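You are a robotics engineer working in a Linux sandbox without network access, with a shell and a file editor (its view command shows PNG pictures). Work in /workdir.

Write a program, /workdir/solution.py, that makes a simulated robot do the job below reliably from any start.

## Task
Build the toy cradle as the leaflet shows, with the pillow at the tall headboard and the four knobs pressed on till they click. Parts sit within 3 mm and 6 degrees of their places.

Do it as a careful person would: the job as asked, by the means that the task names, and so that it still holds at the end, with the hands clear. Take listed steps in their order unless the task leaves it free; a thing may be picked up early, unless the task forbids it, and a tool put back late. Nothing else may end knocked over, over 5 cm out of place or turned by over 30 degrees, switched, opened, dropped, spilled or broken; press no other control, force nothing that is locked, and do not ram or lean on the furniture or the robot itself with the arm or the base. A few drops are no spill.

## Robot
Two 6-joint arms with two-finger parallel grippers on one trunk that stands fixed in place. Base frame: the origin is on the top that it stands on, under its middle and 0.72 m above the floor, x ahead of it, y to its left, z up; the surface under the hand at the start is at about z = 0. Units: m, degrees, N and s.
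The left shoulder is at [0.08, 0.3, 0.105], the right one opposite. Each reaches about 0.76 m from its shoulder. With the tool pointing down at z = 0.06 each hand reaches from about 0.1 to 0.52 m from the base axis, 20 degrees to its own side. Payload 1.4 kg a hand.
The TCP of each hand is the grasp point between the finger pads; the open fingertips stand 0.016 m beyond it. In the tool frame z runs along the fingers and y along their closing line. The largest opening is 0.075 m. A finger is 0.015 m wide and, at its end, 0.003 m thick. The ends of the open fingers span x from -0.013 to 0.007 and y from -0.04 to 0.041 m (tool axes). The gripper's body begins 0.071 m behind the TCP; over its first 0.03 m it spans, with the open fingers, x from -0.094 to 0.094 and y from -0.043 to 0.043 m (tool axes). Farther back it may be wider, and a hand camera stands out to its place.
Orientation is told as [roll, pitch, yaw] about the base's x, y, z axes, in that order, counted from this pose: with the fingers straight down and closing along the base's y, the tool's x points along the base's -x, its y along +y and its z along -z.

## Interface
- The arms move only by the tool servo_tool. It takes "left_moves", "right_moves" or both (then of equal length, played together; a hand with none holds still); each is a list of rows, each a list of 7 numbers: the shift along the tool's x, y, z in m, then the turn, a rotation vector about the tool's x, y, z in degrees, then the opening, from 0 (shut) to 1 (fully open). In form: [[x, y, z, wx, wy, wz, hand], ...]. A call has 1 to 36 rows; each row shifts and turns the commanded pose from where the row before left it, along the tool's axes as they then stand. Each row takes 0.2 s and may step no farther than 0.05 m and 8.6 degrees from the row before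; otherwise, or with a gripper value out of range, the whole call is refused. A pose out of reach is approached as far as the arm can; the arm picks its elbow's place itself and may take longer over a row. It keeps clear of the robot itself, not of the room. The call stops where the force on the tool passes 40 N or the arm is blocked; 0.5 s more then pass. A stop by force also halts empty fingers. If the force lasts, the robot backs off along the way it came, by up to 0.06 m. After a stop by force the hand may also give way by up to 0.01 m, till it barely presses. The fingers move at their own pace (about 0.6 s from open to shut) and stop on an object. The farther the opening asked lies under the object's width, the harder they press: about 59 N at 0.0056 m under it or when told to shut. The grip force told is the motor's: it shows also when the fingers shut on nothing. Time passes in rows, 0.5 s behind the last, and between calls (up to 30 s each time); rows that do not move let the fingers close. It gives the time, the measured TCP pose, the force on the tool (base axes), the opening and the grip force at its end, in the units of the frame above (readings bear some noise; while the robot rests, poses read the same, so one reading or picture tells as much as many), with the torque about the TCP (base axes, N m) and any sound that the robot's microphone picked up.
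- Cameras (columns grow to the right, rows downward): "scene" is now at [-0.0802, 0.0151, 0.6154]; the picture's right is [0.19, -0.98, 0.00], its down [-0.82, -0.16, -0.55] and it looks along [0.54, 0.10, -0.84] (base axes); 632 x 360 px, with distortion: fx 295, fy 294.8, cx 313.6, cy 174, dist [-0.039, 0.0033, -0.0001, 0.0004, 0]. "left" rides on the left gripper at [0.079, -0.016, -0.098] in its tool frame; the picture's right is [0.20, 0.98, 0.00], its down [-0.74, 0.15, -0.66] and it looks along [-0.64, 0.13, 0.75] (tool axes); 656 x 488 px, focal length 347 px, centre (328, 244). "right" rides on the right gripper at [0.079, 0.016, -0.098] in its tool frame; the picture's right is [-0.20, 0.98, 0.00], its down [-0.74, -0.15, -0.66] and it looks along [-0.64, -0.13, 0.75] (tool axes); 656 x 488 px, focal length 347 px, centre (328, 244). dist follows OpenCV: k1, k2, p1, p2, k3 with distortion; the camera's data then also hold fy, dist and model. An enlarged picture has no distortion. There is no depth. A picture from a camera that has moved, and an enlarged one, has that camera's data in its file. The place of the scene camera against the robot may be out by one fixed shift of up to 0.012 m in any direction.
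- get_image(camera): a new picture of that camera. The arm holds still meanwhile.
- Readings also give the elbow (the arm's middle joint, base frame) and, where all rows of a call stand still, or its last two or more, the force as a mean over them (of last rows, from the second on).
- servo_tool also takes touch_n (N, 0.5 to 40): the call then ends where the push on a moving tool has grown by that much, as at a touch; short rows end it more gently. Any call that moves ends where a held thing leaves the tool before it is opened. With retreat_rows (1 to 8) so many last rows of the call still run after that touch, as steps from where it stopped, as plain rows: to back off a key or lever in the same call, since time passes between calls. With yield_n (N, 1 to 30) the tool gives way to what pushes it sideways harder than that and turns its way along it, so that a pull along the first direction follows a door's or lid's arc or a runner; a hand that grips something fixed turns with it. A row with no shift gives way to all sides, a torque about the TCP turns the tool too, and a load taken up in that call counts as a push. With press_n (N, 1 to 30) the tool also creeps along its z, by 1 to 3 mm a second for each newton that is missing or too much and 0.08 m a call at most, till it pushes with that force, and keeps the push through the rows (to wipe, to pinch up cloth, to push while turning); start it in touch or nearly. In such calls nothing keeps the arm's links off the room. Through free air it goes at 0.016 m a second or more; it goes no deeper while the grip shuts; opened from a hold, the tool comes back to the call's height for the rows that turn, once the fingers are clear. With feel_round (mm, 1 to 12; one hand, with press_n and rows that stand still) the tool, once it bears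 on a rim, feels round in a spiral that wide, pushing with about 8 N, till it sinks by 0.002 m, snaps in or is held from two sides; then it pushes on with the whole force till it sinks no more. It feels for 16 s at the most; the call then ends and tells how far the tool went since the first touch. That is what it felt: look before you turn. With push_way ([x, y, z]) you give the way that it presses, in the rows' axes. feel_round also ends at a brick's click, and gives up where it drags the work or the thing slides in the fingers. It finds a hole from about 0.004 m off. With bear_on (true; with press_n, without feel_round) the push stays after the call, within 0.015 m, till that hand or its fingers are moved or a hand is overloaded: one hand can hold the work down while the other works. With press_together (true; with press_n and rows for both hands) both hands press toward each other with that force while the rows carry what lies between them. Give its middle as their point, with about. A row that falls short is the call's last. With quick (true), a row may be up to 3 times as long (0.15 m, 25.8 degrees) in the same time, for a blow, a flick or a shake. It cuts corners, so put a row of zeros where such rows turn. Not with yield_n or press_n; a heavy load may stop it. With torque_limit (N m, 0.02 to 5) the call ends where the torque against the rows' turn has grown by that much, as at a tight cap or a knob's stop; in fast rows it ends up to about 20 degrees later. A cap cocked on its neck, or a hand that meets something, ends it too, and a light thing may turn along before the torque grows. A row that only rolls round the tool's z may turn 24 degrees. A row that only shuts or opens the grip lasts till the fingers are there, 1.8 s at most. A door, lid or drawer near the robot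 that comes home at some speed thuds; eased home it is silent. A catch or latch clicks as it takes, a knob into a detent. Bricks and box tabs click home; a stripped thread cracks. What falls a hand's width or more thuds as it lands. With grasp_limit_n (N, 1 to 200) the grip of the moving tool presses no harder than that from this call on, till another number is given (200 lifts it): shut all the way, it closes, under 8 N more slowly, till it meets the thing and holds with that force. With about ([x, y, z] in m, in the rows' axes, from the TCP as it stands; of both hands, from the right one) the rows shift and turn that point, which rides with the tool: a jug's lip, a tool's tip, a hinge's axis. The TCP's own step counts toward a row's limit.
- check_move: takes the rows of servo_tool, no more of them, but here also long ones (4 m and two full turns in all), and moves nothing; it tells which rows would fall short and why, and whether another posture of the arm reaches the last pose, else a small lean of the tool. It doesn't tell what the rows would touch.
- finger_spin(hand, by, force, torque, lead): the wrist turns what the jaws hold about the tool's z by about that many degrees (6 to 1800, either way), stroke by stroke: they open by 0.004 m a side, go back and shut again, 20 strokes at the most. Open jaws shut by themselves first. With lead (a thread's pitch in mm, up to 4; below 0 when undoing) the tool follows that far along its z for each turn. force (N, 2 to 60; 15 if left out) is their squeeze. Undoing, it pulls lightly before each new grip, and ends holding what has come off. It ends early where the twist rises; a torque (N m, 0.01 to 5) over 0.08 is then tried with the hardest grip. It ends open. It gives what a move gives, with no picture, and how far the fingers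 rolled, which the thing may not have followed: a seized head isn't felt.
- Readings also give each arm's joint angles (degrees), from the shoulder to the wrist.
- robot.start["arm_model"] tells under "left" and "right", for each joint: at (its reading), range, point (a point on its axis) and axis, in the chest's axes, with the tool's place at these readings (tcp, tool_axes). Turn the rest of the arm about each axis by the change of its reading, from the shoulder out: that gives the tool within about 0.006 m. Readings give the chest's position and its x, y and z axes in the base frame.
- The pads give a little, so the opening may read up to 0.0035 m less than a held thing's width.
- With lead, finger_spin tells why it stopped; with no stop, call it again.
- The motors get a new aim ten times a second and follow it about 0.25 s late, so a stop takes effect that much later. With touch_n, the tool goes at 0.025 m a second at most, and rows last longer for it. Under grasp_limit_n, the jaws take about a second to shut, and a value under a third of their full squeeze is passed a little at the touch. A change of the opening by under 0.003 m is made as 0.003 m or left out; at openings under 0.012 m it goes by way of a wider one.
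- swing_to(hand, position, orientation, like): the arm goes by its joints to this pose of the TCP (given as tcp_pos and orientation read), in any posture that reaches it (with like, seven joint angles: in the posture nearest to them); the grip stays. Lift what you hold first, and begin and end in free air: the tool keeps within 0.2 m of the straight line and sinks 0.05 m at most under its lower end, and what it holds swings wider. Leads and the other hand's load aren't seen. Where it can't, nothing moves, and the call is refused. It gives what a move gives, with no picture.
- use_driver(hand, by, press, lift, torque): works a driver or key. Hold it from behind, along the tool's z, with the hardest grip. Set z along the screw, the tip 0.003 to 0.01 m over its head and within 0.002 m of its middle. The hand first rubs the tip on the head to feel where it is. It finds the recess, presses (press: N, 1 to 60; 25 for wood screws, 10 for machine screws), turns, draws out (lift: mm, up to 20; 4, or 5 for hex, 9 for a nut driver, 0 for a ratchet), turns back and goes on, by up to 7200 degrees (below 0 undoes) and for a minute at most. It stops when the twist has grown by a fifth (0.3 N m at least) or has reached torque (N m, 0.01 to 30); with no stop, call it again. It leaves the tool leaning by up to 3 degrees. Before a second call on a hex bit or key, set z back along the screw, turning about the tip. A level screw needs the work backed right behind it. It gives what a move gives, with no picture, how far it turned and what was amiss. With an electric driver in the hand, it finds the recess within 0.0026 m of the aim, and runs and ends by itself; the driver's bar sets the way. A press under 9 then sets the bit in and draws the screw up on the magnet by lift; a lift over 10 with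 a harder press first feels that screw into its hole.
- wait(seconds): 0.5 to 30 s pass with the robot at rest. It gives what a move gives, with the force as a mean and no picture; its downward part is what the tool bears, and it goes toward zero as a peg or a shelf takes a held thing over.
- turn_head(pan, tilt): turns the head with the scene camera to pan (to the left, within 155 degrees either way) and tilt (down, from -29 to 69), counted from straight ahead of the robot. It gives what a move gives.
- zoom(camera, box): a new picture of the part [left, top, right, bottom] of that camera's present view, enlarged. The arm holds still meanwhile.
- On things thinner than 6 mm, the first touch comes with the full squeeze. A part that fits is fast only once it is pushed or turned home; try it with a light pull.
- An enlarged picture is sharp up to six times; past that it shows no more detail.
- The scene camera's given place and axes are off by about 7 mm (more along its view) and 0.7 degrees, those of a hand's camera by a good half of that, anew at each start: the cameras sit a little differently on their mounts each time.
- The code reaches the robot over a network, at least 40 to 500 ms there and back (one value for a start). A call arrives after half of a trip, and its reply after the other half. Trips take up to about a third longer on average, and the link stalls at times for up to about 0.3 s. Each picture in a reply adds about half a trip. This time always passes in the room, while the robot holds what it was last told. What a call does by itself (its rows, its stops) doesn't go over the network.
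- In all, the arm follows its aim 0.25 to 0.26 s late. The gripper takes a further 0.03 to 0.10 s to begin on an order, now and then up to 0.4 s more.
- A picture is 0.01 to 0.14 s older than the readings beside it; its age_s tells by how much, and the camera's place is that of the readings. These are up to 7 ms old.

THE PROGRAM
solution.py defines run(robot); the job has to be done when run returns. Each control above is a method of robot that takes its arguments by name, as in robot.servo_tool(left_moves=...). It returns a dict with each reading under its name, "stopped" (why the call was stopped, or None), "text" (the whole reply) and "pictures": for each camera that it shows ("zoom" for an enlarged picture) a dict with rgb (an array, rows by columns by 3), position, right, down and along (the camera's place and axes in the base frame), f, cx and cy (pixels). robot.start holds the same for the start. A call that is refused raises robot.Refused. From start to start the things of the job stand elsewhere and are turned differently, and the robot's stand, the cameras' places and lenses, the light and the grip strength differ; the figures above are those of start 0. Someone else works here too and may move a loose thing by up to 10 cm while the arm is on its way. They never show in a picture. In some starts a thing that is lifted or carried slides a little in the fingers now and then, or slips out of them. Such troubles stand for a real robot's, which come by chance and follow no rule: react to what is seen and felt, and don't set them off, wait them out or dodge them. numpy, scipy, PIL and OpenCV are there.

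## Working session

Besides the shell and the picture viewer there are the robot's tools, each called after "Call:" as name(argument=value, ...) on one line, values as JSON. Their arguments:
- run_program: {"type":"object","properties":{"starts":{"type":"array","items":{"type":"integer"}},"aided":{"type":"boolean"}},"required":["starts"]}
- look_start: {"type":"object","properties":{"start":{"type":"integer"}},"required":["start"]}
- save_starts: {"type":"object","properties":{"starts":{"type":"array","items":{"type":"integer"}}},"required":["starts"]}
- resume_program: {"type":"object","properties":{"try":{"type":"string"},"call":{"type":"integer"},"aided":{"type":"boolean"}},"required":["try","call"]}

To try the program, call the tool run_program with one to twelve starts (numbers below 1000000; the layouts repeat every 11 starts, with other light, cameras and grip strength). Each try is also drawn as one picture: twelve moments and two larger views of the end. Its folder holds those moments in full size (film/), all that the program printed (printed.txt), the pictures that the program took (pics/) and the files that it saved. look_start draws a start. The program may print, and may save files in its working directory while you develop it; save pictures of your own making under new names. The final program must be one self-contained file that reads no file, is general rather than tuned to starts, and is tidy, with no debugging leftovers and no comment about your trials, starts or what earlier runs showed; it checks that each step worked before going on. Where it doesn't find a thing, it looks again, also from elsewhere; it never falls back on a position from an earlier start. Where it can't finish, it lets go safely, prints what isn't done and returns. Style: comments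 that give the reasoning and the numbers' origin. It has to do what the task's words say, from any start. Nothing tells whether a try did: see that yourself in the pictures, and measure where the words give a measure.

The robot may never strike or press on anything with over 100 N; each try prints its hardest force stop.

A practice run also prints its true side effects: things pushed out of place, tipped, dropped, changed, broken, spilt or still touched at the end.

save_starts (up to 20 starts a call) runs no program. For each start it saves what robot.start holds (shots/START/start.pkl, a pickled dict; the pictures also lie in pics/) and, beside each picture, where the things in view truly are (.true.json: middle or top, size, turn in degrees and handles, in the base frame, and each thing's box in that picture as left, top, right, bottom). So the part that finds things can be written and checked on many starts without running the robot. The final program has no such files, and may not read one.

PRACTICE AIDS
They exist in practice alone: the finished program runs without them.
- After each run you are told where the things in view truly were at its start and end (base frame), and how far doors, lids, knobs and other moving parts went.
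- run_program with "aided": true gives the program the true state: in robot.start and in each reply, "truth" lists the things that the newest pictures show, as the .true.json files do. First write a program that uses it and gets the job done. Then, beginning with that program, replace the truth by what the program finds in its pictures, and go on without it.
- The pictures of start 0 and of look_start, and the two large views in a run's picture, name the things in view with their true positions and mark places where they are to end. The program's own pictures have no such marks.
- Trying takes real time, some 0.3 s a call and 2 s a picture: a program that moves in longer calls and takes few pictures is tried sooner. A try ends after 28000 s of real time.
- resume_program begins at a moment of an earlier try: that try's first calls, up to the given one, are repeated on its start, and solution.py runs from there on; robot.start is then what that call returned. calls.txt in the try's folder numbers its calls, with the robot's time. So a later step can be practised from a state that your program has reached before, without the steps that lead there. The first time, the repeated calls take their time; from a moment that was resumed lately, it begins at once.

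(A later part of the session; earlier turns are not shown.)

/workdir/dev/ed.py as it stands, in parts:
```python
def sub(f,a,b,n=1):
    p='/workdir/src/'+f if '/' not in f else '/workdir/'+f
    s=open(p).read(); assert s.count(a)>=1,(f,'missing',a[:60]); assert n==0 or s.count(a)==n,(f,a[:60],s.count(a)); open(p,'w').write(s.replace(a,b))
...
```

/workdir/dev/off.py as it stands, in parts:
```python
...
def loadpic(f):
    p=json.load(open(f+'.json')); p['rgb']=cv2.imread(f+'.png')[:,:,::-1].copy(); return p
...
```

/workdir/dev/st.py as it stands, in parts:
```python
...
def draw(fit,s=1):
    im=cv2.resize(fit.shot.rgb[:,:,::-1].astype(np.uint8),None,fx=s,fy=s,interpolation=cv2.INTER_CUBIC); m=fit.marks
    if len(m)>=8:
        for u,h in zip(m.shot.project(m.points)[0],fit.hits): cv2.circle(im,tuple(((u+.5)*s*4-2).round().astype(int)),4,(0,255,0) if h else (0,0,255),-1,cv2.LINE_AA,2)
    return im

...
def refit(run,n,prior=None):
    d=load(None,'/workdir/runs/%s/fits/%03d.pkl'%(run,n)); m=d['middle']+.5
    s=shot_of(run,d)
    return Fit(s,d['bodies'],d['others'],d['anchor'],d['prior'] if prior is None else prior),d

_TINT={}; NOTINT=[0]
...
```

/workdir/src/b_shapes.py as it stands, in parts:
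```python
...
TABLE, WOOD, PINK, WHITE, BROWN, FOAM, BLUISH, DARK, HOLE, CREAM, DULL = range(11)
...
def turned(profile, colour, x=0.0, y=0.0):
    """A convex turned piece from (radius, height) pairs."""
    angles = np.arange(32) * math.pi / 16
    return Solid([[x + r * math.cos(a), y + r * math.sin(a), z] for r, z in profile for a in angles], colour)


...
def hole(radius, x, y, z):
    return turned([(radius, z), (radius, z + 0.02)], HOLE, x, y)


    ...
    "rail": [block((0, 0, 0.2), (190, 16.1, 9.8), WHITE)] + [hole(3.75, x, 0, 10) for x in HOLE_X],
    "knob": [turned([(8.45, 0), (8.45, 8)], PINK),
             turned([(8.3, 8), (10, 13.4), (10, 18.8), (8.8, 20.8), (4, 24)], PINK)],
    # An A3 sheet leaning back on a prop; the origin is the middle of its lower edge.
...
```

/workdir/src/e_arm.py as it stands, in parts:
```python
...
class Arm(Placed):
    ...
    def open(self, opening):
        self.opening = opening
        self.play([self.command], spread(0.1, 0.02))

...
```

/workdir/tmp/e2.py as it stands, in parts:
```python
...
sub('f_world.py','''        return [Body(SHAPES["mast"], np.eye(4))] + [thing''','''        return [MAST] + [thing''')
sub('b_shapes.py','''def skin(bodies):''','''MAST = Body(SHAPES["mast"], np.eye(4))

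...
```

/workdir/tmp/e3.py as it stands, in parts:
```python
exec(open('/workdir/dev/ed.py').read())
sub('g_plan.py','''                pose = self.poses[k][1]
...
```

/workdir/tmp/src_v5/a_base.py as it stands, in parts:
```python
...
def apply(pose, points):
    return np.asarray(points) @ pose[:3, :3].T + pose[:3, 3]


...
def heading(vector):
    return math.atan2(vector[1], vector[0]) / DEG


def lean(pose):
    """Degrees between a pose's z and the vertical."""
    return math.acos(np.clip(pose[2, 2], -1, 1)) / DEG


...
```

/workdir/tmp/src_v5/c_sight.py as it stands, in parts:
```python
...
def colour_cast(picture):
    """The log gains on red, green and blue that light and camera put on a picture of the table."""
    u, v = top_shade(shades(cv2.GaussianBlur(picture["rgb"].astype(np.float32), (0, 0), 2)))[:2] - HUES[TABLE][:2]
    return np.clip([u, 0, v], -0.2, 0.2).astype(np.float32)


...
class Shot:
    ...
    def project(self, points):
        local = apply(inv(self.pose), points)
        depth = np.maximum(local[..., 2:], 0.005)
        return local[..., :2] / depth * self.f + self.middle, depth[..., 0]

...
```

```bash
cd /workdir && cat dev/hook.py dev/hook2.py build.py sm; grep -v "^ *[0-9]* *fit\b" runs/033_start26/log.txt | cut -c1-170 | tail -70
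```

```text
# dev instrumentation, appended by build.py in dev builds only
import time as _t, pickle as _p, traceback as _tb, os as _os
np.set_printoptions(precision=2,suppress=True,linewidth=200)
_LOG=None; _N=[0]; _CALL=[0]; _CLOCK=[0]
def say(*a):
    global _LOG
    if _LOG is None: _LOG=open('log.txt','w')
    print('%4d'%_CALL[0],*a,file=_LOG,flush=True)
def tw(x): return np.r_[x[:3]*1000,x[3:]/DEG]
def brief(P): return '(%.1f %.1f %.1f yaw %.1f lean %.1f)'%(*(P[:3,3]*1000),heading(P[:3,0]),lean(P))
def label(t): return getattr(t,'kind',None) or getattr(t,'hand',None) or getattr(t,'name','?')
def _draw(fit,txt):
    im=fit.shot.rgb[:,:,::-1].astype(np.uint8).copy(); m=fit.marks
    if len(m)>=8:
        for u,h in zip(m.shot.project(m.points)[0],fit.hits): cv2.circle(im,tuple((u*4).round().astype(int)),4,(0,255,0) if h else (0,0,255),-1,cv2.LINE_AA,2)
    cv2.putText(im,txt,(3,im.shape[0]-6),0,0.5,(0,255,255),1); _os.makedirs('fits',exist_ok=True); cv2.imwrite('fits/%03d.jpg'%_N[0],im,[1,80])
def _wrap(cls,name,after=None,before=None):
    f=getattr(cls,name)
    def g(*a,**k):
        try:
            if before: before(*a,**k)
        except Exception: say('HOOKERR',_tb.format_exc())
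        try: r=f(*a,**k)
        except Exception as e:
            if not getattr(e,'_said',0): e._said=1; say('!!',name,type(e).__name__,e, '' if isinstance(e,Setback) else _tb.format_exc())
            raise
        try:
            if after: after(r,*a,**k)
        except Exception: say('HOOKERR',_tb.format_exc())
        return r
    setattr(cls,name,g)
def _m(fit,w,shot,cam,thing,extra=None):
    _N[0]+=1; t='#%d %s sees %s n=%d sup %.2f fill %.2f sur %.1f%s'%(_N[0],cam.name,label(thing),len(fit.marks),fit.support,fit.fill(),fit.surprise,'' if extra is None else ' +%.0f'%(extra[0]*1000))
    say('     ',t,tw(fit.twist)); _draw(fit,t); _keep(fit,t)
import zlib as _z
_wrap(Shot,'__init__',lambda r,s,p,pose,t: setattr(s,'crc',_z.crc32(np.ascontiguousarray(p['rgb']).tobytes())))
def _keep(fit,t):
    s=fit.shot; _P(open('fits/%03d.pkl'%_N[0],'wb')).dump(dict(t=t,crc=s.crc,f=s.f,middle=s.middle,pose=s.pose,bodies=fit.bodies,others=fit.others,anchor=fit.anchor,prior=fit.prior,twist=fit.twist))
_wrap(World,'measure',_m)
_wrap(World,'see',lambda r,w,s,c,t,*a,**k: r or say('      see ->',r,label(t)))
_wrap(World,'guesses',lambda r,w,s,k,*a: say('guess',[('%.2f'%sc,brief(p)) for sc,p in r.items()]))
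_wrap(World,'seek',lambda r,w,c,o,t,*a,**k: say('seek',t.kind,r,brief(t.pose())))
class _Spy:
    def __init__(s,r): s._r=r; s.truth={}
    def __getattr__(s,n):
        f=getattr(s._r,n)
        if n in('start','Refused'): return f
        def g(**k):
            r=f(**k); _CALL[0]+=1; _CLOCK[0]=r.get('clock',_CLOCK[0])
            odd=[l for l in r['text'].split('\n') if l and not l.startswith(('left_','right_','chest','head pan','clock','left joints allow','right joints allow'))] if n not in('zoom','get_image') else []
            if odd or r['stopped']: say('   >>',n,r['stopped'],odd)
            if r.get('truth'): s.truth=r['truth']
            return r
        return g
exec(open('/workdir/dev/hook2.py').read())
_run=run
def run(robot):
    t=_t.process_time()
    try: _run(_Spy(robot))
    except Exception as e: say('CRASH',_tb.format_exc()); print('CRASH',repr(e)[:80])
    finally: say('END clock',_CLOCK[0],'cpu %.0f'%(_t.process_time()-t))
def _tr(w,kind,P):
    T=[t for t in (w.robot.truth or []) if t['name'].endswith(kind)]
    if not T: return ''
    t=min(T,key=lambda t:norm(np.array(t['centre'][:2])-P[:2,3])); return 'TRUE %s yaw %s tilt %s'%(t['centre'],t['yaw'],t.get('tilt'))
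def _g(g): h=g.hold; return 'tilt %.0f at %s'%(math.acos(np.clip(-h[2,2],-1,1))/DEG*(1 if h[2,0]<0 else -1),apply(h,[0,0,FINGERTIP])*1000)
def _note(r,a,reply,s): a.force=np.array(reply.get(a.hand+"_mean force") or reply[a.hand+"_wrist_force"])
_wrap(Arm,'note',_note)
_wrap(Builder,'seize',before=lambda w,s,a,g: say('PICK',s.thing.kind,a.hand,'cost %.1f'%(g.cost+s.best(a,g)[0]),_g(g),brief(s.thing.pose())))
_wrap(Builder,'grasp',lambda r,w,a,t,g,h: say('  grasp w %.1f'%(a.width*1000),'off',tw(twist(t.local()@h))))
def _hi(r,w,a,goal,points,*k):
    miss=apply(a.pose_at(a.raised(a.joints,-r)),points)-apply(goal(),points); t=w.in_hand(a)
    say('  home_in left %.1f miss'%(r*1000),(miss[:,:2]*1000).ravel(),'n',_S[0],*(['hold',tw(twist(shift(*-PINCH)@t.local()@inv(_H[0])@shift(*PINCH)))] if t else []))
_S=[0]; _H=[np.eye(4)]
_wrap(Builder,'grasp',lambda r,w,a,t,g,h: _H.__setitem__(0,t.local()))
_wrap(Builder,'home_in',_hi,lambda *a:_S.__setitem__(0,0))
_wrap(Arm,'settle',lambda r,a,j: (_S.__setitem__(0,_S[0]+1),say('    settle err',a.joints-j)))
_Z=[0]
_wrap(Arm,'lower',lambda r,a,h: say('  lower %.1f went %.1f F'%(h*1000,(_Z[0]-a.pose()[2,3])*1000),a.force),lambda a,h:_Z.__setitem__(0,a.pose()[2,3]))
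_wrap(Builder,'sink',lambda r,w,a,g,h: say('  sink h %.1f'%(h()*1000),'off',tw(twist(inv(g(0))@a.pose())),'F',a.force))
_wrap(Builder,'fit_in',before=lambda w,a,t,s: say('FIT',t.kind,s.pose[:3,3]*1000))
_wrap(Builder,'set_down',before=lambda w,a,t,s: say('SETDOWN',t.kind,brief(s)))
_wrap(Builder,'misfit',lambda r,w,t,s: say('  misfit %.2f'%r,t.kind,tw(twist(inv(s.pose)@t.local()))))
_wrap(Builder,'check_seat')
_wrap(Builder,'fetch'); _wrap(Builder,'press'); _wrap(Builder,'stroke',before=lambda *a: say('FIT stroke'))
_wrap(Builder,'put_aside')
_wrap(Builder,'audit',lambda r,w: say('NOTE audit',r) if r else 0,lambda w: say('AUDIT'))
_wrap(Builder,'take',lambda r,w,t,s: say('SITS',t.kind,'floor',brief(w.floor.pose()),_tr(w,'floor',w.floor.pose()),'|',_tr(w,t.kind,t.pose())))
_wrap(Arm,'wind_up',lambda r,a,f: say('    press',f,'pinch',apply(a.pose(),PINCH)*1000,'F',a.force))
_wrap(Planner,'stopover',lambda r,*a: say('stopover',r[0]))
_wrap(Builder,'back_off')
_wrap(Arm,'shut',lambda r,a,f: say('    shut w %.1f'%(a.width*1000)))
import json as _json
_SEATS=sum(STEPS,[])
_SOL={id(s):'%s:%d'%(k,i) for k,v in SHAPES.items() for i,s in enumerate(v)}
_GR={}
class _P(_p.Pickler):
    def persistent_id(s,o):
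        if isinstance(o,_Spy): return 'robot'
        if isinstance(o,Seat): return 'seat %d'%_SEATS.index(o)
        if isinstance(o,Solid) and id(o) in _SOL: return 'solid '+_SOL[id(o)]
        if isinstance(o,Grip) and id(o) in _GR: return 'grip '+_GR[id(o)]
        if isinstance(o,list) and len(o) and isinstance(o[0],Solid):
            for k,v in SHAPES.items():
                if v is o: return 'shape '+k
        if isinstance(o,type) and globals().get(o.__name__) is o and o.__module__==Arm.__module__: return o.__name__
        if isinstance(o,dict) and 'rgb' in o: return 'lens '+_json.dumps({k:v for k,v in o.items() if k in('f','cx','cy','dist')},default=list)
def _save(w,*a):
    _os.makedirs('state',exist_ok=True); _P(open('state/%d.pkl'%_CALL[0],'wb')).dump(w)
def _load(f,robot):
    class U(_p.Unpickler):
        def persistent_load(s,i):
            a,_,b=i.partition(' ')
            if a=='solid': return SHAPES[b.split(':')[0]][int(b.split(':')[1])]
            return robot if a=='robot' else _json.loads(b) if a=='lens' else _SEATS[int(b)] if a=='seat' else SHAPES[b] if a=='shape' else globals()[i]
    return U(open(f,'rb')).load()
_wrap(Builder,'advance',before=_save)
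_run0=run
def run(robot):
    if _os.path.exists('/workdir/dev/resume.txt'):
        r,c=open('/workdir/dev/resume.txt').read().split(); _CALL[0]=int(c)
        w=_load('/workdir/runs/%s/state/%s.pkl'%(r,c),robot); globals().get('RESUME',Builder.finish)(w)
    else: _run0(robot)
import sys,glob
src=''.join(open(f).read() for f in sorted(glob.glob('/workdir/src/*.py'))).rstrip()+'\n'
if len(sys.argv)>1:
    for extra in sys.argv[2:]: src+='\n\n'+open(extra).read()
    src+='\n\n'+open('/workdir/dev/hook.py').read().replace("exec(open('/workdir/dev/hook2.py').read())",open('/workdir/dev/hook2.py').read())
open('/workdir/solution.py','w').write(src); compile(src,'solution.py','exec'); print(src.count('\n'),'lines')
#!/usr/bin/env python3
# sm RUN [start]: one line per try plus the anomalies
import sys,glob,re
for d in sorted(glob.glob('/workdir/runs/%s_start%s'%(sys.argv[1],sys.argv[2] if len(sys.argv)>2 else '*')),key=lambda d:int(d.split('start')[1])):
    try: L=open(d+'/log.txt').read().split('\n')
    except: print(d,'no log'); continue
    sits=''.join(l.split()[2][0] for l in L if ' SITS ' in l); mis=[float(L[i-1].split()[2]) for i,l in enumerate(L) if ' SITS ' in l and 'misfit' in L[i-1]]
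    print('==',d.split('/')[-1],sits,'worst misfit %.2f'%max(mis+[0]),'snaps',sum('snap' in l for l in L),[l.strip() for l in L if 'END' in l]); last=''; n=0
    for l in L:
        if re.search(r'PICK|FIT|SETDOWN',l): last=' '.join(l.split()[1:5])[:32]
        if re.search(r'!!|>> servo_tool stopped|out of reach|thud|CRASH|HOOKERR|seek \w+ (False|None)|SETDOWN|NOTE',l) and 'snap' not in l:
            n+=1
            if n<14: print('  ',re.sub(' +',' ',l)[:170],'<',last)
 781   sink h 1.6 off [-1.64  0.22 -0.06 -0.08 -0.07  0.  ] F [0.3 0.6 0.4]
 785       #96 right sees floor n=205 sup 0.84 fill 0.89 sur 0.9 [-0.65 -0.59  0.95 -0.16  0.06  0.14]
 785       #97 right sees knob n=57 sup 0.93 fill 1.00 sur 1.3 [ 0.03  0.77  1.51  0.36 -0.13 -0.04]
 786       #98 scene sees floor n=223 sup 0.93 fill 0.96 sur 0.4 [ 0.34  0.25  0.   -0.   -0.   -0.05]
 786       #99 scene sees knob n=14 sup 1.00 fill 1.00 sur 0.7 [-0.19 -0.21  0.04 -0.03  0.01  0.03]
 786       see -> None knob
 786   misfit 0.54 knob [   0.3    -0.55    1.5    -0.03   -0.54 -150.  ]
 786 !! check_seat Setback the knob doesn't sit right 
 788   misfit 0.54 knob [   0.3    -0.55    1.5    -0.03   -0.54 -150.  ]
 788   misfit 0.54 knob [   0.3    -0.55    1.5    -0.03   -0.54 -150.  ]
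 788 PICK knob left cost 0.0 tilt 20 at [0.  0.  9.5] (279.8 30.2 113.5 yaw 37.0 lean 0.4)
 791       #100 scene sees floor n=148 sup 0.93 fill 0.96 sur 0.7 [ 0.1   0.04 -0.01 -0.    0.01  0.02]
 792       #101 left sees floor n=463 sup 0.93 fill 0.96 sur 0.8 [-0.42 -0.47 -0.34  0.04  0.04 -0.17]
 793       #102 left sees floor n=461 sup 0.91 fill 0.96 sur 0.8 [-0.38 -0.47 -0.29  0.03  0.02 -0.17]
 794     settle err [ 0.6  -0.47 -0.57  0.38  0.1   0.16]
 796     settle err [ 0.28 -0.48  0.09 -0.01  0.1  -0.03]
 797       #103 left sees floor n=264 sup 0.90 fill 0.96 sur 1.1 [ 0.29  0.32 -0.23  0.15 -0.12 -0.11]
 798     settle err [ 0.06  0.21 -0.31  0.19  0.05  0.14]
 800     settle err [ 0.01 -0.17  0.06  0.01  0.06 -0.12]
 801       #104 left sees floor n=260 sup 0.88 fill 0.96 sur 1.2 [ 0.08 -0.79  0.31 -0.05 -0.14  0.09]
 801   home_in left 7.2 miss [-0.23 -0.14 -0.2  -0.19] n 1
 805   lower 7.2 went 10.2 F [-0.7  1.  -0.3]
 806     shut w 18.2
 806   grasp w 18.2 off [-0.77  0.   -3.15  0.   -0.31  0.  ]
 806     press [ 0.73  0.94 -6.  ] pinch [277.73  31.39 127.41] F [-1.12  1.47 -0.17]
 807     press [ 0.84  0.89 -8.  ] pinch [278.42  33.18 126.97] F [ 0.1 -1.8  3.5]
 808     press [  0.99   0.84 -10.  ] pinch [278.21  33.19 126.67] F [-0.4 -0.9  5.4]
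 809     press [  1.15   0.81 -12.  ] pinch [278.12  33.09 126.37] F [ 0.3 -1.7  9. ]
 810     press [  1.29   0.72 -14.  ] pinch [278.29  33.41 125.98] F [-0.7 -0.5  9.5]
 811     press [  1.46   0.57 -16.  ] pinch [278.1   33.74 125.8 ] F [-1.3 -0.9 11.1]
 812     press [  1.61   0.41 -18.  ] pinch [278.2   33.74 125.6 ] F [-0.3 -0.6 12.7]
 813     press [  1.86   0.25 -20.  ] pinch [277.7   33.76 125.31] F [-1.3  0.1 13.9]
 814     press [  1.95   0.15 -22.  ] pinch [278.5   33.45 124.6 ] F [-1.  -1.4 17. ]
 815     press [  1.9    0.29 -24.  ] pinch [279.23  32.24 123.78] F [-1.5 -0.5 17.5]
 816     press [  1.88   0.49 -26.  ] pinch [279.02  31.96 123.19] F [-1.8 -1.6 20.5]
 817    >> servo_tool None ['heard: snap']
 819 SITS knob floor (358.1 84.5 0.0 yaw -173.0 lean 0.0) TRUE [0.361, 0.079, 0.018] yaw 6.0 tilt 0 | TRUE [0.283, 0.024, 0.124] yaw -66.0 tilt 1
 822 AUDIT
 823       #105 scene sees floor n=250 sup 0.92 fill 0.97 sur 0.5 [-0.28 -0.12  0.01  0.01 -0.01 -0.1 ]
 823       #106 scene sees headboard n=92 sup 0.97 fill 0.93 sur 0.5 [ 0.11  0.16  0.1   0.22 -0.35 -0.04]
 823   misfit 0.07 headboard [ -0.1   -0.14   0.1    0.55   0.34 179.97]
 823       #107 scene sees footboard n=25 sup 0.96 fill 0.92 sur 1.1 [-0.12  0.74 -0.04  0.21 -0.16 -0.21]
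 823   misfit 0.23 footboard [  0.11  -0.67  -0.04   0.25   0.32 179.78]
 823       #108 scene sees spindle n=15 sup 0.87 fill 0.90 sur 0.7 [-0.05  0.42  0.02 -0.4   0.05  0.  ]
 823       see -> None spindle
 823   misfit 0.00 spindle [   0.    0.    0.   -0.   -0. -180.]
 823       #109 scene sees spindle n=14 sup 0.71 fill 0.93 sur 0.5 [ 0.09 -0.2   0.03 -0.34 -0.1  -0.01]
 823       see -> None spindle
 823   misfit 0.00 spindle [   0.    0.    0.   -0.   -0. -180.]
 823       #110 scene sees spindle n=4 sup 0.00 fill 0.00 sur 0.0 [0. 0. 0. 0. 0. 0.]
 823       see -> None spindle
 823   misfit 0.00 spindle [   0.    0.    0.   -0.   -0. -180.]
 823       #111 scene sees spindle n=2 sup 0.00 fill 0.57 sur 0.0 [0. 0. 0. 0. 0. 0.]
 823       see -> None spindle
 823   misfit 0.00 spindle [   0.    0.    0.   -0.   -0. -180.]
 823       #112 scene sees mattress n=91 sup 0.96 fill 0.98 sur 0.8 [-0.15  0.04 -0.15  0.16 -0.73 -0.06]
 823   misfit 0.51 mattress [-1.51 -0.05 -0.24  0.17 -1.19  0.29]
 823       #113 scene sees rail n=72 sup 0.92 fill 0.98 sur 1.0 [-0.27 -0.3   0.18 -0.84  0.06  0.15]
 823   misfit 0.14 rail [-0.25 -0.28  0.18 -0.84  0.06  0.15]
 823       #114 scene sees rail n=41 sup 0.95 fill 0.99 sur 0.3 [ 0.18  0.06  0.15 -0.02  0.07  0.08]
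 823   misfit 0.08 rail [  -0.16   -0.05    0.15    0.11    0.03 -179.92]
 823       #115 scene sees knob n=26 sup 1.00 fill 1.00 sur 0.4 [-0.17 -0.01  0.15 -0.   -0.23  0.06]
 823   misfit 0.07 knob [-0.16 -0.01  0.15 -0.   -0.23  0.05]
 823       #116 scene sees knob n=23 sup 0.91 fill 1.00 sur 0.5 [ 0.21 -0.12  0.22  0.02  0.1  -0.02]
 823   misfit 0.10 knob [ -0.19   0.12   0.22  -0.16   0.03 179.98]
 823       #117 scene sees knob n=26 sup 0.85 fill 1.00 sur 0.3 [ 0.1  -0.1   0.09  0.11 -0.06 -0.01]
 823   misfit 0.05 knob [ -0.09   0.09   0.09   0.09   0.17 180.  ]
 823       #118 scene sees knob n=25 sup 0.96 fill 1.00 sur 0.5 [ 0.27  0.06  0.21  0.17  0.2  -0.01]
 823   misfit 0.11 knob [ -0.25  -0.05   0.2   -0.31   0.26 179.99]
 823 END clock 2082.8 cpu 35
```

```bash
cd /workdir && cut -c1-170 runs/033_start26/log.txt | sed -n 1,150p | grep -v "settle err\|sees \(leaflet\|holder\|floor\)"
```

```text
 697 guess [('1.07', '(232.0 -309.0 0.0 yaw 60.0 lean 0.0)'), ('0.50', '(379.0 498.0 0.0 yaw 54.0 lean 0.0)'), ('0.42', '(409.0 567.0 0.0 yaw 102.0 lean 0.0)'), ('0.35', 
 697 guess [('1.04', '(214.0 -291.0 0.0 yaw -102.0 lean 0.0)'), ('0.66', '(352.0 468.0 0.0 yaw 180.0 lean 0.0)'), ('0.42', '(268.0 498.0 0.0 yaw -174.0 lean 0.0)'), ('0.3
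 697 guess [('1.04', '(223.0 -300.0 0.0 yaw 90.0 lean 0.0)'), ('0.61', '(367.0 483.0 0.0 yaw -90.0 lean 0.0)'), ('0.38', '(280.0 513.0 0.0 yaw -174.0 lean 0.0)'), ('0.37'
 697 guess [('1.07', '(205.0 -282.0 0.0 yaw 90.0 lean 0.0)'), ('0.68', '(340.0 456.0 0.0 yaw 90.0 lean 0.0)'), ('0.42', '(259.0 486.0 0.0 yaw -174.0 lean 0.0)'), ('0.41',
 698       #3 scene sees knob n=56 sup 0.52 fill 0.96 sur 0.4 [-0.01  0.03 -0.06  6.09 -0.   -0.96]
 698       #4 scene sees knob n=58 sup 0.57 fill 0.94 sur 1.6 [ 0.21  4.61  1.29 21.7  -0.   -3.44]
 698       #5 scene sees knob n=56 sup 0.46 fill 0.90 sur 3.4 [  0.35  -6.31   2.17 -49.59  -0.     7.85]
 698       #6 scene sees knob n=57 sup 0.88 fill 1.00 sur 2.8 [  0.68  -5.48   4.27 -39.91   0.     6.32]
 698       #7 scene sees knob n=55 sup 0.87 fill 1.00 sur 0.5 [ 0.43  1.49  2.68  4.3   0.   -0.68]
 698       #8 scene sees knob n=58 sup 0.55 fill 0.91 sur 1.6 [ 0.28  2.45  1.78 23.09  0.   -3.66]
 698       #9 scene sees knob n=57 sup 0.40 fill 0.73 sur 0.6 [-0.39 -3.88 -2.47  2.    0.   -0.32]
 698       #10 scene sees knob n=55 sup 0.36 fill 0.89 sur 0.2 [-0.06 -0.1  -0.37 -2.62  0.    0.41]
 698       #11 scene sees knob n=52 sup 0.46 fill 0.79 sur 0.7 [-3.26  3.59  0.   -0.    0.   -3.82]
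 698       #12 scene sees knob n=54 sup 0.43 fill 0.79 sur 0.6 [ 0.23  4.85  0.    0.    0.   -2.45]
 698       #13 scene sees knob n=54 sup 0.48 fill 0.80 sur 1.0 [  3.44   3.26   0.    -0.     0.   -12.14]
 698       #14 scene sees knob n=53 sup 0.47 fill 0.80 sur 0.7 [ 4.74 -0.17  0.   -0.    0.   -5.47]
 698       #15 scene sees knob n=52 sup 0.48 fill 0.80 sur 0.6 [ 3.3  -3.48  0.    0.   -0.    3.7 ]
 698       #16 scene sees knob n=54 sup 0.43 fill 0.80 sur 0.6 [-0.16 -4.79  0.    0.   -0.   -0.96]
 698       #17 scene sees knob n=53 sup 0.45 fill 0.80 sur 0.6 [-3.38 -3.28  0.    0.   -0.    1.3 ]
 698       #18 scene sees knob n=52 sup 0.46 fill 0.80 sur 0.7 [-4.68 -0.06  0.    0.   -0.   -5.01]
 698       #19 scene sees knob n=56 sup 0.66 fill 0.95 sur 2.0 [  2.03  -1.2    1.07  -4.39 -15.79   2.17]
 698       #20 scene sees knob n=56 sup 0.50 fill 0.94 sur 2.0 [ 2.85  4.38 -0.98 31.19 -8.51 -1.7 ]
 698       #21 scene sees knob n=50 sup 0.70 fill 0.99 sur 4.7 [  4.98   7.83   4.05  18.4  -36.43  -4.79]
 698       #22 scene sees knob n=55 sup 0.98 fill 1.00 sur 2.6 [  3.14  -3.38   3.29 -24.92 -17.34   1.07]
 698       #23 scene sees knob n=58 sup 0.97 fill 1.00 sur 2.3 [-1.78  0.03  3.1  -6.62 17.61  3.27]
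 698       #24 scene sees knob n=58 sup 0.97 fill 1.00 sur 3.1 [-1.93  6.28  5.59 37.03 18.27 -1.88]
 698       #25 scene sees knob n=49 sup 0.41 fill 0.85 sur 4.8 [ 2.45 -6.66 10.8   0.14 37.31  3.51]
 698       #26 scene sees knob n=57 sup 0.56 fill 0.94 sur 3.3 [-1.98 -4.53  2.53 -7.71 25.52  5.28]
 698       #27 scene sees knob n=49 sup 0.73 fill 1.00 sur 3.8 [ -8.92  -7.91  -4.39 -26.48  12.36  -6.21]
 698       #28 scene sees knob n=47 sup 0.68 fill 0.99 sur 3.6 [-10.32   0.79  -3.3   -9.19  25.91   3.16]
 698       #29 scene sees knob n=47 sup 0.66 fill 0.99 sur 3.6 [-6.08  7.86 -2.39 15.01 23.36 11.14]
 698       #30 scene sees knob n=51 sup 0.71 fill 1.00 sur 3.8 [ 0.54 12.26 -5.04 27.5   8.31  0.15]
 698       #31 scene sees knob n=49 sup 0.61 fill 0.97 sur 3.2 [ 6.2   4.   -0.21 23.29 -9.98  5.57]
 698       #32 scene sees knob n=48 sup 0.73 fill 1.00 sur 3.9 [ 11.6   -0.96  -3.66   6.88 -28.85   6.16]
 698       #33 scene sees knob n=50 sup 0.62 fill 0.94 sur 2.6 [  3.27  -2.51  -0.69   2.83 -20.77   6.31]
 698       #34 scene sees knob n=47 sup 0.32 fill 0.90 sur 2.6 [  3.61  -1.56  -0.11 -17.84 -10.42  -3.62]
 698 seek knob True (238.4 -303.8 5.8 yaw -154.3 lean 64.9)
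 699 stopover 10.240508279000702
 699 PICK knob right cost 10.5 tilt 60 at [ 2.6  0.  13.5] (238.4 -303.8 5.8 yaw -154.3 lean 64.9)
 701       #35 scene sees knob n=59 sup 0.98 fill 1.00 sur 4.1 [-2.5  -2.11  0.7  -0.13 -0.04  2.54]
 701       #36 scene sees knob n=58 sup 0.95 fill 1.00 sur 0.4 +3 [ 0.22  0.87 -0.92  0.04 -0.39  1.04]
 701       #37 scene sees knob n=56 sup 0.96 fill 1.00 sur 0.3 +15 [ 0.2   0.86 -0.9   0.08 -0.45  1.15]
 702       #38 right sees knob n=39 sup 0.62 fill 0.90 sur 1.2 [ 1.17 -2.87 -0.29 -0.51  0.19 -0.14]
 703       #39 right sees knob n=39 sup 0.74 fill 0.91 sur 1.0 [ 6.64 -3.88 -0.51 -0.08 -0.35 -0.94]
 703       #40 right sees knob n=37 sup 0.65 fill 0.91 sur 1.2 +3 [ 7.59 -4.29 -0.74 -0.27 -0.21 -1.14]
 703       #41 right sees knob n=38 sup 0.76 fill 0.99 sur 4.2 +15 [  3.51 -12.29   2.42 -38.56  -0.83  16.64]
 703       #42 right sees knob n=37 sup 0.97 fill 1.00 sur 5.8 +5 [ -3.3  -11.19   2.52 -36.49   9.59 -14.67]
 707       #43 right sees knob n=47 sup 0.49 fill 0.91 sur 1.8 [-1.7   1.62  0.07 -1.42  1.04 -0.42]
 707       #44 right sees knob n=43 sup 0.63 fill 0.92 sur 0.6 +3 [-0.36  1.17  0.27 -0.82  0.27 -0.24]
 707       #45 right sees knob n=47 sup 0.64 fill 0.97 sur 3.5 +15 [ -0.1   -5.63   1.8  -30.8   -2.56  15.97]
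 707       #46 right sees knob n=47 sup 0.72 fill 0.92 sur 1.9 +5 [ -3.4   -0.44   0.17 -10.4    4.15  -3.79]
 707 !! seize Setback the knob has moved 
 710 PICK knob right cost 3.6 tilt 40 at [0.  0.  9.5] (240.8 -303.7 6.5 yaw -163.9 lean 70.4)
 712       #47 scene sees knob n=56 sup 0.98 fill 1.00 sur 2.6 [ 1.95 -0.16 -0.17  4.28  0.91  2.01]
 713       #48 right sees knob n=33 sup 0.64 fill 0.96 sur 1.2 [-0.23 -0.26 -2.25  0.12  0.43 -0.32]
 714       #49 right sees knob n=34 sup 0.74 fill 0.96 sur 0.8 [-0.41 -0.59 -2.35 -0.69  0.38  2.84]
 714       #50 right sees knob n=34 sup 0.76 fill 0.96 sur 1.1 +3 [-0.87 -0.92 -2.27 -2.06  0.36  4.72]
 714       #51 right sees knob n=34 sup 1.00 fill 1.00 sur 2.1 +15 [  3.18  -5.11  -2.01 -19.38  -3.03   5.01]
 714       #52 right sees knob n=33 sup 1.00 fill 1.00 sur 3.7 +5 [ -1.32  -5.75  -1.3  -21.02   4.03  -4.11]
 718       #53 right sees knob n=43 sup 0.70 fill 0.97 sur 2.5 [ 0.2   3.77  0.2  -0.7   0.37 -2.48]
 718       #54 right sees knob n=44 sup 0.73 fill 0.97 sur 1.8 +3 [-0.48  3.27  0.18 -3.13 -0.24  0.17]
 718       #55 right sees knob n=44 sup 0.86 fill 1.00 sur 1.7 +15 [  0.43  -0.02   0.73 -15.97  -1.75   5.12]
 718 !! seize Setback the knob has moved 
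 721 PICK knob right cost 4.6 tilt 40 at [0.  0.  9.5] (239.4 -304.3 4.7 yaw -138.9 lean 71.0)
 723       #56 scene sees knob n=56 sup 0.50 fill 0.97 sur 3.1 [ 0.74 -2.28 -1.44  2.66  0.06  0.27]
 723       #57 scene sees knob n=56 sup 0.93 fill 1.00 sur 5.9 +3 [ 0.33  0.62 -0.84 15.3   0.95 -2.99]
 723       #58 scene sees knob n=57 sup 0.96 fill 1.00 sur 2.1 +15 [-0.09  0.61 -0.64 17.77  1.2  -5.84]
 724       #59 right sees knob n=32 sup 0.72 fill 0.97 sur 0.6 [ 0.44 -0.27 -0.74 -0.65  0.06  0.39]
 725       #60 right sees knob n=30 sup 0.53 fill 0.97 sur 0.4 [ 0.85 -0.01 -0.86 -0.22  0.16  0.44]
 725       #61 right sees knob n=32 sup 0.78 fill 0.98 sur 2.1 +3 [ 2.61 -1.56 -1.18 -5.7  -0.27  3.25]
 725       #62 right sees knob n=30 sup 0.97 fill 1.00 sur 1.9 +15 [  2.19  -4.45  -0.26 -17.52  -1.82   6.54]
 725       #63 right sees knob n=35 sup 1.00 fill 1.00 sur 3.3 +5 [ -2.31  -5.15   0.48 -19.03   4.18  -5.22]
 729       #64 right sees knob n=43 sup 0.81 fill 1.00 sur 2.3 [ 1.31  4.35  0.96 -1.44  3.27 -0.62]
 729 !! seize Setback the knob has moved 
 734 stopover 10.715038029406
 734 PICK knob right cost 5.7 tilt -80 at [-2.95  0.   14.48] (238.8 -303.4 3.0 yaw 178.6 lean 81.4)
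 736       #65 scene sees knob n=58 sup 0.93 fill 1.00 sur 4.0 [-5.88 -4.5  -0.49 -2.    9.28 -0.01]
 736       #66 scene sees knob n=58 sup 0.93 fill 1.00 sur 3.9 +3 [-6.04 -4.69 -0.54 -1.68  9.09 -0.02]
 736       #67 scene sees knob n=59 sup 0.92 fill 1.00 sur 3.8 +15 [-6.24 -5.01 -0.58 -2.15  8.94 -1.67]
 737       #68 right sees knob n=39 sup 0.97 fill 1.00 sur 0.7 [ 0.55 -1.76  0.2  -0.07  0.59 -0.83]
 738       #69 right sees knob n=39 sup 0.97 fill 1.00 sur 0.7 [ 0.55 -1.75  0.21 -0.06  0.61 -0.52]
 738 !! seize Setback the knob has moved 
 742 stopover 11.187463311082496
 742 PICK knob right cost 7.1 tilt 70 at [ 2.82  0.   13.97] (237.6 -300.9 9.7 yaw 149.0 lean 91.3)
 744       #70 scene sees knob n=58 sup 0.97 fill 1.00 sur 1.5 [-0.77 -0.85 -0.13 -1.49  1.5   0.35]
 745       #71 right sees knob n=34 sup 1.00 fill 1.00 sur 0.5 [-0.35  0.24 -0.03 -0.38  0.17  0.06]
 746       #72 right sees knob n=34 sup 1.00 fill 1.00 sur 0.5 [-0.38  0.25 -0.02 -0.35  0.19  0.08]
 750       #73 right sees knob n=44 sup 0.95 fill 1.00 sur 1.1 [-0.2   1.19 -0.03 -0.33  0.32  0.44]
 754       #74 right sees knob n=48 sup 0.96 fill 1.00 sur 1.4 [-0.67  0.92  0.14 -0.49  0.61  0.91]
 756       #75 right sees knob n=48 sup 0.94 fill 1.00 sur 0.8 [-0.21  0.24  0.04 -0.11  0.18  1.03]
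 756   home_in left 6.5 miss [-0.17  0.52 -0.2   0.47] n 2
 757   lower 6.5 went 4.9 F [-0.3  1.  -0.2]
 758     shut w 18.2
 758   grasp w 18.2 off [-0.31  0.    0.16 -0.    0.12 -0.  ]
 760       #76 right sees knob n=38 sup 0.95 fill 0.99 sur 0.6 [-0.19 -0.15  0.12 -0.25  0.27  0.03]
 761       #77 scene sees knob n=43 sup 0.93 fill 1.00 sur 0.8 [-0.48 -0.09  0.52 -0.2   0.69 -0.14]
 761 FIT knob [ 84.  45. 112.]
 765       #81 right sees knob n=39 sup 1.00 fill 0.96 sur 0.5 [ 0.12  0.06  0.06 -0.06  0.08  0.02]
 766       #83 scene sees knob n=4 sup 0.00 fill 1.00 sur 0.0 [0. 0. 0. 0. 0. 0.]
 766       see -> None knob
 770       #85 right sees knob n=40 sup 1.00 fill 0.96 sur 0.4 [ 0.07  0.01  0.06 -0.11  0.1   0.02]
 771       #87 scene sees knob n=10 sup 0.80 fill 1.00 sur 0.7 [ 0.44  0.05  0.14 -0.03  0.05 -0.02]
 771       see -> None knob
 773       #89 right sees knob n=39 sup 0.97 fill 0.96 sur 0.3 [ 0.06  0.    0.04 -0.09  0.09  0.01]
 774       #91 scene sees knob n=9 sup 0.78 fill 0.99 sur 0.7 [ 0.35 -0.02  0.13 -0.01  0.06 -0.01]
 774       see -> None knob
 776       #93 right sees knob n=39 sup 1.00 fill 0.96 sur 0.3 [ 0.05  0.    0.03 -0.07  0.07  0.01]
 777       #95 scene sees knob n=10 sup 0.80 fill 0.99 sur 0.7 [ 0.33 -0.02  0.13 -0.05  0.13 -0.  ]
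 777       see -> None knob
 777   home_in left 8.0 miss [ 0.01 -0.07] n 3 hold [-0.51 -0.01  0.14  0.04  1.37 -0.3 ]
 779   lower 13.0 went 13.1 F [-0.5 -1.3  1.5]
 781   sink h 1.6 off [-1.64  0.22 -0.06 -0.08 -0.07  0.  ] F [0.3 0.6 0.4]
 785       #97 right sees knob n=57 sup 0.93 fill 1.00 sur 1.3 [ 0.03  0.77  1.51  0.36 -0.13 -0.04]
 786       #99 scene sees knob n=14 sup 1.00 fill 1.00 sur 0.7 [-0.19 -0.21  0.04 -0.03  0.01  0.03]
 786       see -> None knob
 786   misfit 0.54 knob [   0.3    -0.55    1.5    -0.03   -0.54 -150.  ]
 786 !! check_seat Setback the knob doesn't sit right 
 788   misfit 0.54 knob [   0.3    -0.55    1.5    -0.03   -0.54 -150.  ]
 788   misfit 0.54 knob [   0.3    -0.55    1.5    -0.03   -0.54 -150.  ]
 788 PICK knob left cost 0.0 tilt 20 at [0.  0.  9.5] (279.8 30.2 113.5 yaw 37.0 lean 0.4)
```

```bash
cd /workdir && python3 - <<'E'
import cv2,numpy as np
ims=[]
for n in (22,35,42,46,47,52,55,58,63,64,66,68,70,71,73,75):
    im=cv2.imread('runs/033_start26/fits/%03d.jpg'%n)
    g=(im[:,:,1]>200)&(im[:,:,0]<80)&(im[:,:,2]<80); g[-20:]=0
    ys,xs=np.nonzero(g); cx,cy=int(xs.mean()),int(ys.mean()); r=int(max(np.ptp(xs),np.ptp(ys))*0.9)
    p=cv2.copyMakeBorder(im,r,r,r,r,0)[cy:cy+2*r,cx:cx+2*r]
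    p=cv2.resize(p,(240,240),interpolation=cv2.INTER_CUBIC); cv2.putText(p,str(n),(3,15),0,0.5,(0,255,255),1); ims.append(p)
cv2.imwrite('tmp/m.png',np.vstack([np.hstack(ims[i:i+4]) for i in range(0,16,4)]))
E
```

```text
(no output)
```

View /workdir/tmp/m.png

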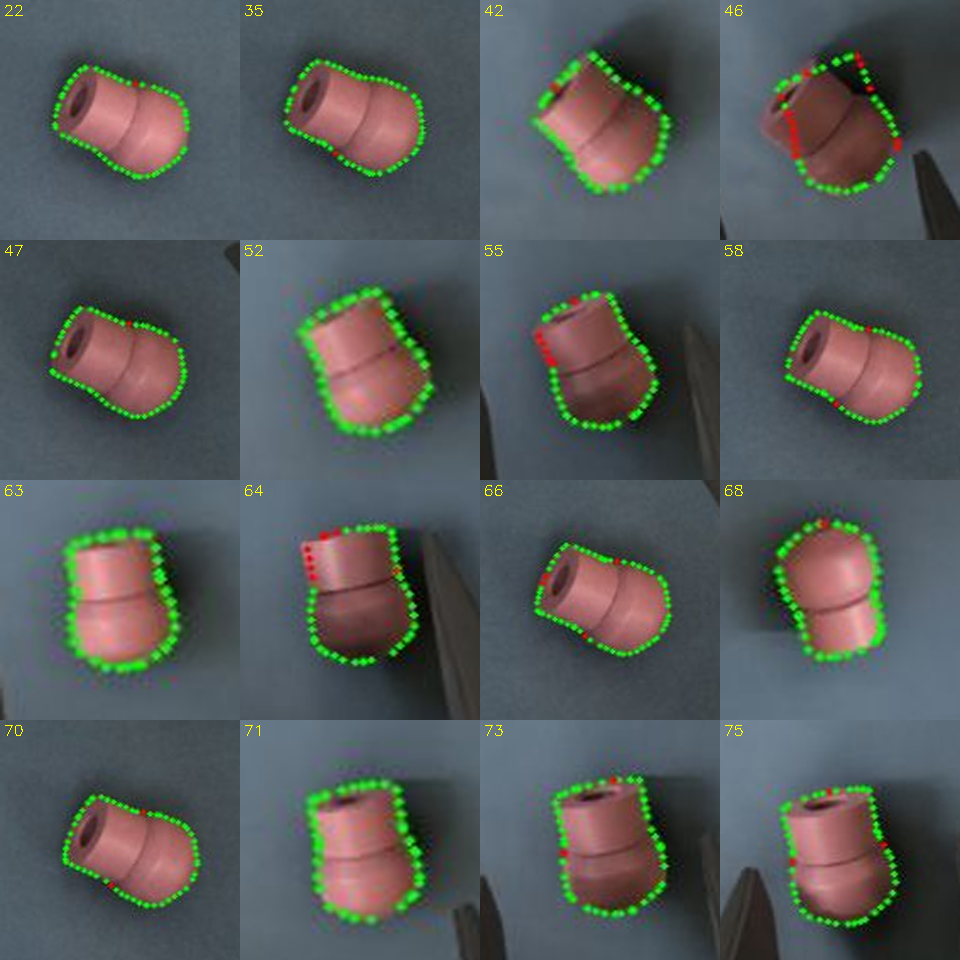

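```bash
cd /workdir && cat dev/st.py dev/ed.py; cat > tmp/e1.py <<'E'
exec(open('/workdir/dev/ed.py').read())
sub('b_shapes','''    "knob": [turned([(8.45, 0), (8.45, 8)], PINK),
''','''    "knob": [turned([(8.45, 0), (8.45, 8)], PINK), hole(3.6, 0, 0, -0.02),
''')
E
cp -r src tmp/src_v6; python3 tmp/e1.py; git -C /workdir status 2>/dev/null | head -3
```

```text
# offline access to saved states: exec after off.py
import io
_SEATS=sum(STEPS,[])
def load(run,call,k=0):
    robot=Fake(k)
    class U(pickle.Unpickler):
        def persistent_load(s,i):
            a,_,b=i.partition(' ')
            if a=='solid': return SHAPES[b.split(':')[0]][int(b.split(':')[1])]
            return robot if a=='robot' else json.loads(b) if a=='lens' else _SEATS[int(b)] if a=='seat' else SHAPES[b] if a=='shape' else globals()[i]
    return U(open(call if run is None else glob.glob('/workdir/runs/%s*/state/%s.pkl'%(run,call))[0],'rb')).load()
def tw(x): return np.r_[x[:3]*1000,x[3:]/DEG]
def draw(fit,s=1):
    im=cv2.resize(fit.shot.rgb[:,:,::-1].astype(np.uint8),None,fx=s,fy=s,interpolation=cv2.INTER_CUBIC); m=fit.marks
    if len(m)>=8:
        for u,h in zip(m.shot.project(m.points)[0],fit.hits): cv2.circle(im,tuple(((u+.5)*s*4-2).round().astype(int)),4,(0,255,0) if h else (0,0,255),-1,cv2.LINE_AA,2)
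    return im

import zlib,os
_CRC={}
def picture(run,crc):
    d='/workdir/runs/'+run
    if run not in _CRC:
        if not os.path.exists(d+'/crc.json'): json.dump({zlib.crc32(np.ascontiguousarray(cv2.imread(f)[:,:,::-1]).tobytes()):f for f in glob.glob(d+'/pics/*.png')},open(d+'/crc.json','w'))
        _CRC[run]=json.load(open(d+'/crc.json'))
    return cv2.imread(_CRC[run][str(crc)])[:,:,::-1].copy()
def refit(run,n,prior=None):
    d=load(None,'/workdir/runs/%s/fits/%03d.pkl'%(run,n)); m=d['middle']+.5
    s=shot_of(run,d)
    return Fit(s,d['bodies'],d['others'],d['anchor'],d['prior'] if prior is None else prior),d

_TINT={}; NOTINT=[0]
def shot_of(run,d):
    cam=d['t'].split()[1]; m=d['middle']+.5
    if (run,cam) not in _TINT: _TINT[run,cam]=colour_cast(loadpic('/workdir/runs/%s/pics/000_%s'%(run.replace('027','026'),cam)))
    return Shot(dict(rgb=picture(run,d['crc']),f=d['f'],cx=m[0],cy=m[1]),d['pose'],_TINT[run,cam]*(1-NOTINT[0]))
def sub(f,a,b,n=1):
    p='/workdir/src/'+f if '/' not in f else '/workdir/'+f
    s=open(p).read(); assert s.count(a)>=1,(f,'missing',a[:60]); assert n==0 or s.count(a)==n,(f,a[:60],s.count(a)); open(p,'w').write(s.replace(a,b))
def redo(f,name,text):
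    """replace a whole method or function"""
    import re
    p='/workdir/src/'+f.split('/')[-1]; s=open(p).read(); m=list(re.finditer(r'^( {0,4})(def|class) %s\b'%name,s,re.M)); assert len(m)==1,(name,len(m)); m=m[0]; ind=len(m.group(1))
    rest=s[m.end():]; e=re.search(r'\n\n+(?= {0,%d}\S)'%ind,rest); end=m.end()+e.start()+1 if e else len(s)
    open(p,'w').write(s[:m.start()]+text.strip('\n')+'\n'*bool(text)+s[end:])Traceback (most recent call last):
  File "/workdir/tmp/e1.py", line 2, in <module>
    sub('b_shapes','''    "knob": [turned([(8.45, 0), (8.45, 8)], PINK),
    ~~~^^^^^^^^^^^^^^^^^^^^^^^^^^^^^^^^^^^^^^^^^^^^^^^^^^^^^^^^^^^^^^^^^
    ''','''    "knob": [turned([(8.45, 0), (8.45, 8)], PINK), hole(3.6, 0, 0, -0.02),
    ^^^^^^^^^^^^^^^^^^^^^^^^^^^^^^^^^^^^^^^^^^^^^^^^^^^^^^^^^^^^^^^^^^^^^^^^^^^^^^^^^
    ''')
    ^^^^
  File "<string>", line 3, in sub
FileNotFoundError: [Errno 2] No such file or directory: '/workdir/src/b_shapes'
```

```bash
cd /workdir && cat dev/off.py | head -30; cat > tmp/e1.py <<'E'
exec(open('/workdir/dev/ed.py').read())
sub('b_shapes.py','''    "knob": [turned([(8.45, 0), (8.45, 8)], PINK),
             turned([(8.3, 8), (10, 13.4), (10, 18.8), (8.8, 20.8), (4, 24)], PINK)],''','''    "knob": [turned([(8.45, 0), (8.45, 8)], PINK), turned([(8.3, 8), (10, 13.4), (10, 18.8), (8.8, 20.8), (4, 24)], PINK),
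             hole(3.6, 0, 0, -0.02)],''')
E
python3 tmp/e1.py; cat > tmp/t1.py <<'E'
exec(open('/workdir/dev/off.py').read()); exec(open('/workdir/dev/st.py').read())
np.set_printoptions(precision=1,suppress=True,linewidth=200)
import shutil
for c in ('scene','left','right'):
    for e in ('png','json'):
        if not os.path.exists('runs/033_start26/pics/000_%s.%s'%(c,e)): shutil.copy('runs/030_start26/pics/000_%s.%s'%(c,e),'runs/033_start26/pics/')
_TINT.update({('033_start26',c):colour_cast(loadpic('/workdir/runs/030_start26/pics/000_'+c)) for c in ('scene','left','right')})
ims=[]
for n in list(range(11,35))+[70,73,75]:
    f,d=refit('033_start26',n); P=f.pose
    print(n,len(f.marks),'sup %.2f sur %.1f'%(f.support,f.surprise),P[:3,3]*1000,'lean %.0f axis yaw %.0f'%(lean(P),heading(P[:3,2])), 'holes',f.marks.holes.sum(),f.hits[f.marks.holes].sum())
    if n in (22,23,24,70,73,75):
        im=draw(f,2); c=(f.shot.project(apply(P,[0,0,.012]))[0]*2).astype(int); ims.append(cv2.copyMakeBorder(im,150,150,150,150,0)[c[1]:c[1]+300,c[0]:c[0]+300])
cv2.imwrite('tmp/m.png',np.hstack(ims))
E
python3 tmp/t1.py
```

```text
import sys,glob,json,pickle,time
sys.path.insert(0,'/workdir/dev')
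for f in sorted(glob.glob('/workdir/src/*.py')): exec(compile(open(f).read(),f,'exec'))
from mont import mont
np.set_printoptions(precision=2,suppress=True,linewidth=170)
def campose(p): return frame(Rotation.from_matrix(np.array([p['right'],p['down'],p['along']]).T).as_matrix(),p['position'])
def brief(P): return '(%.0f %.0f %.0f y%.0f)'%(*(P[:3,3]*1000),heading(P[:3,0]))
def loadpic(f):
    p=json.load(open(f+'.json')); p['rgb']=cv2.imread(f+'.png')[:,:,::-1].copy(); return p
class Fake:
    class Refused(Exception): pass
    def __init__(s,k): s.start=pickle.load(open('/workdir/shots/%d/start.pkl'%k,'rb'))
def world(k,cls=None):
    w=(cls or World)(Fake(k)); p=loadpic(sorted(glob.glob('/workdir/runs/013_start%d/pics/*_zoom.png'%k))[0][:-4])
    w.belief.value[w.scene]=campose(p)
    for arm in w.arms:
        s=SIDE[arm.hand]; arm.joints=arm.command=inverse(arm.hand,tool((0.06,s*0.56,0.2),s*90,20))
    return w,Shot(p,campose(p),w.scene.tint)
def truth(k):
    seen=[]
    for x in glob.glob(f'/workdir/shots/{k}/pics/*.true.json'):
        for t in json.load(open(x))['things']:
            e=(t['name'].replace('cradle ',''),*t['centre'][:2],t['yaw'])
            if e not in seen: seen.append(e)
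    if k==1: seen.append(('knob',.262,-.483,0))
    if k==5: seen.append(('knob',.16,-.5,0))
    fb=[e for e in seen if e[0]=='footboard'][0]; H=frame(rz(fb[3]+180),(fb[1],fb[2],0))@shift(-.0211)
    out=[(e[0],frame(rz(e[3]+(180 if e[0]=='mattress' else 0)),(e[1],e[2],0))) for e in seen if e[0] in('floor','mattress','rail','knob')]
    return out+[('holder',H)]
11 53 sup 0.45 sur 0.7 [ 227.3 -310.     0. ] lean 0 axis yaw 70 holes 0 0
12 54 sup 0.43 sur 0.6 [ 227.3 -310.     0. ] lean 0 axis yaw 86 holes 0 0
13 54 sup 0.48 sur 1.0 [ 227.4 -310.1    0. ] lean 0 axis yaw -142 holes 0 0
14 54 sup 0.46 sur 0.7 [ 227.4 -310.1   -0. ] lean 0 axis yaw -150 holes 0 0
15 52 sup 0.48 sur 0.6 [ 227.3 -310.1    0. ] lean 0 axis yaw 69 holes 0 0
16 54 sup 0.43 sur 0.6 [ 227.3 -310.1    0. ] lean 0 axis yaw -165 holes 0 0
17 53 sup 0.47 sur 0.6 [ 227.4 -310.1    0. ] lean 0 axis yaw -171 holes 0 0
18 52 sup 0.46 sur 0.7 [ 227.5 -310.3    0. ] lean 0 axis yaw 167 holes 0 0
19 56 sup 0.66 sur 2.0 [ 227.7 -318.8    6.5] lean 65 axis yaw 64 holes 0 0
20 54 sup 0.54 sur 2.2 [ 230.7 -321.3    5.7] lean 71 axis yaw 73 holes 0 0
21 49 sup 0.69 sur 4.8 [ 235.9 -321.     1.1] lean 45 axis yaw 129 holes 0 0
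22 55 sup 0.98 sur 2.6 [ 239.1 -303.6    5.7] lean 65 axis yaw -138 holes 0 0
23 69 sup 0.97 sur 2.6 [ 238.4 -303.6    6.5] lean 101 axis yaw -111 holes 11 11
24 70 sup 0.97 sur 3.4 [ 238.5 -303.8    6.4] lean 102 axis yaw -110 holes 11 11
25 70 sup 0.39 sur 1.6 [ 217.8 -305.7   10.5] lean 93 axis yaw -32 holes 13 4
26 68 sup 0.49 sur 2.9 [ 222.  -314.9   13.6] lean 103 axis yaw 26 holes 11 0
27 49 sup 0.73 sur 3.8 [ 234.4 -320.7   -4.3] lean 29 axis yaw 122 holes 0 0
28 46 sup 0.65 sur 3.6 [ 233.8 -319.2   -3.2] lean 28 axis yaw 126 holes 0 0
29 47 sup 0.66 sur 3.6 [ 233.4 -318.9   -2.5] lean 28 axis yaw 123 holes 0 0
30 51 sup 0.71 sur 3.8 [ 234.6 -320.9   -4.9] lean 29 axis yaw 122 holes 0 0
31 49 sup 0.61 sur 3.2 [ 232.4 -316.4   -0.2] lean 25 axis yaw 130 holes 0 0
32 52 sup 0.71 sur 3.9 [ 234.  -320.6   -3.5] lean 30 axis yaw 120 holes 0 0
33 51 sup 0.61 sur 2.6 [ 233.3 -312.5   -0.2] lean 21 axis yaw 160 holes 0 0
34 47 sup 0.34 sur 2.6 [ 235.9 -309.6   -0.2] lean 21 axis yaw 134 holes 0 0
70 68 sup 0.82 sur 1.5 [ 237.1 -300.5   10.7] lean 93 axis yaw -116 holes 10 0
73 56 sup 0.84 sur 1.8 [ 238.  -301.3    9.4] lean 95 axis yaw -116 holes 9 0
75 59 sup 0.97 sur 1.9 [ 237.4 -301.5    8.8] lean 96 axis yaw -115 holes 10 8
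```

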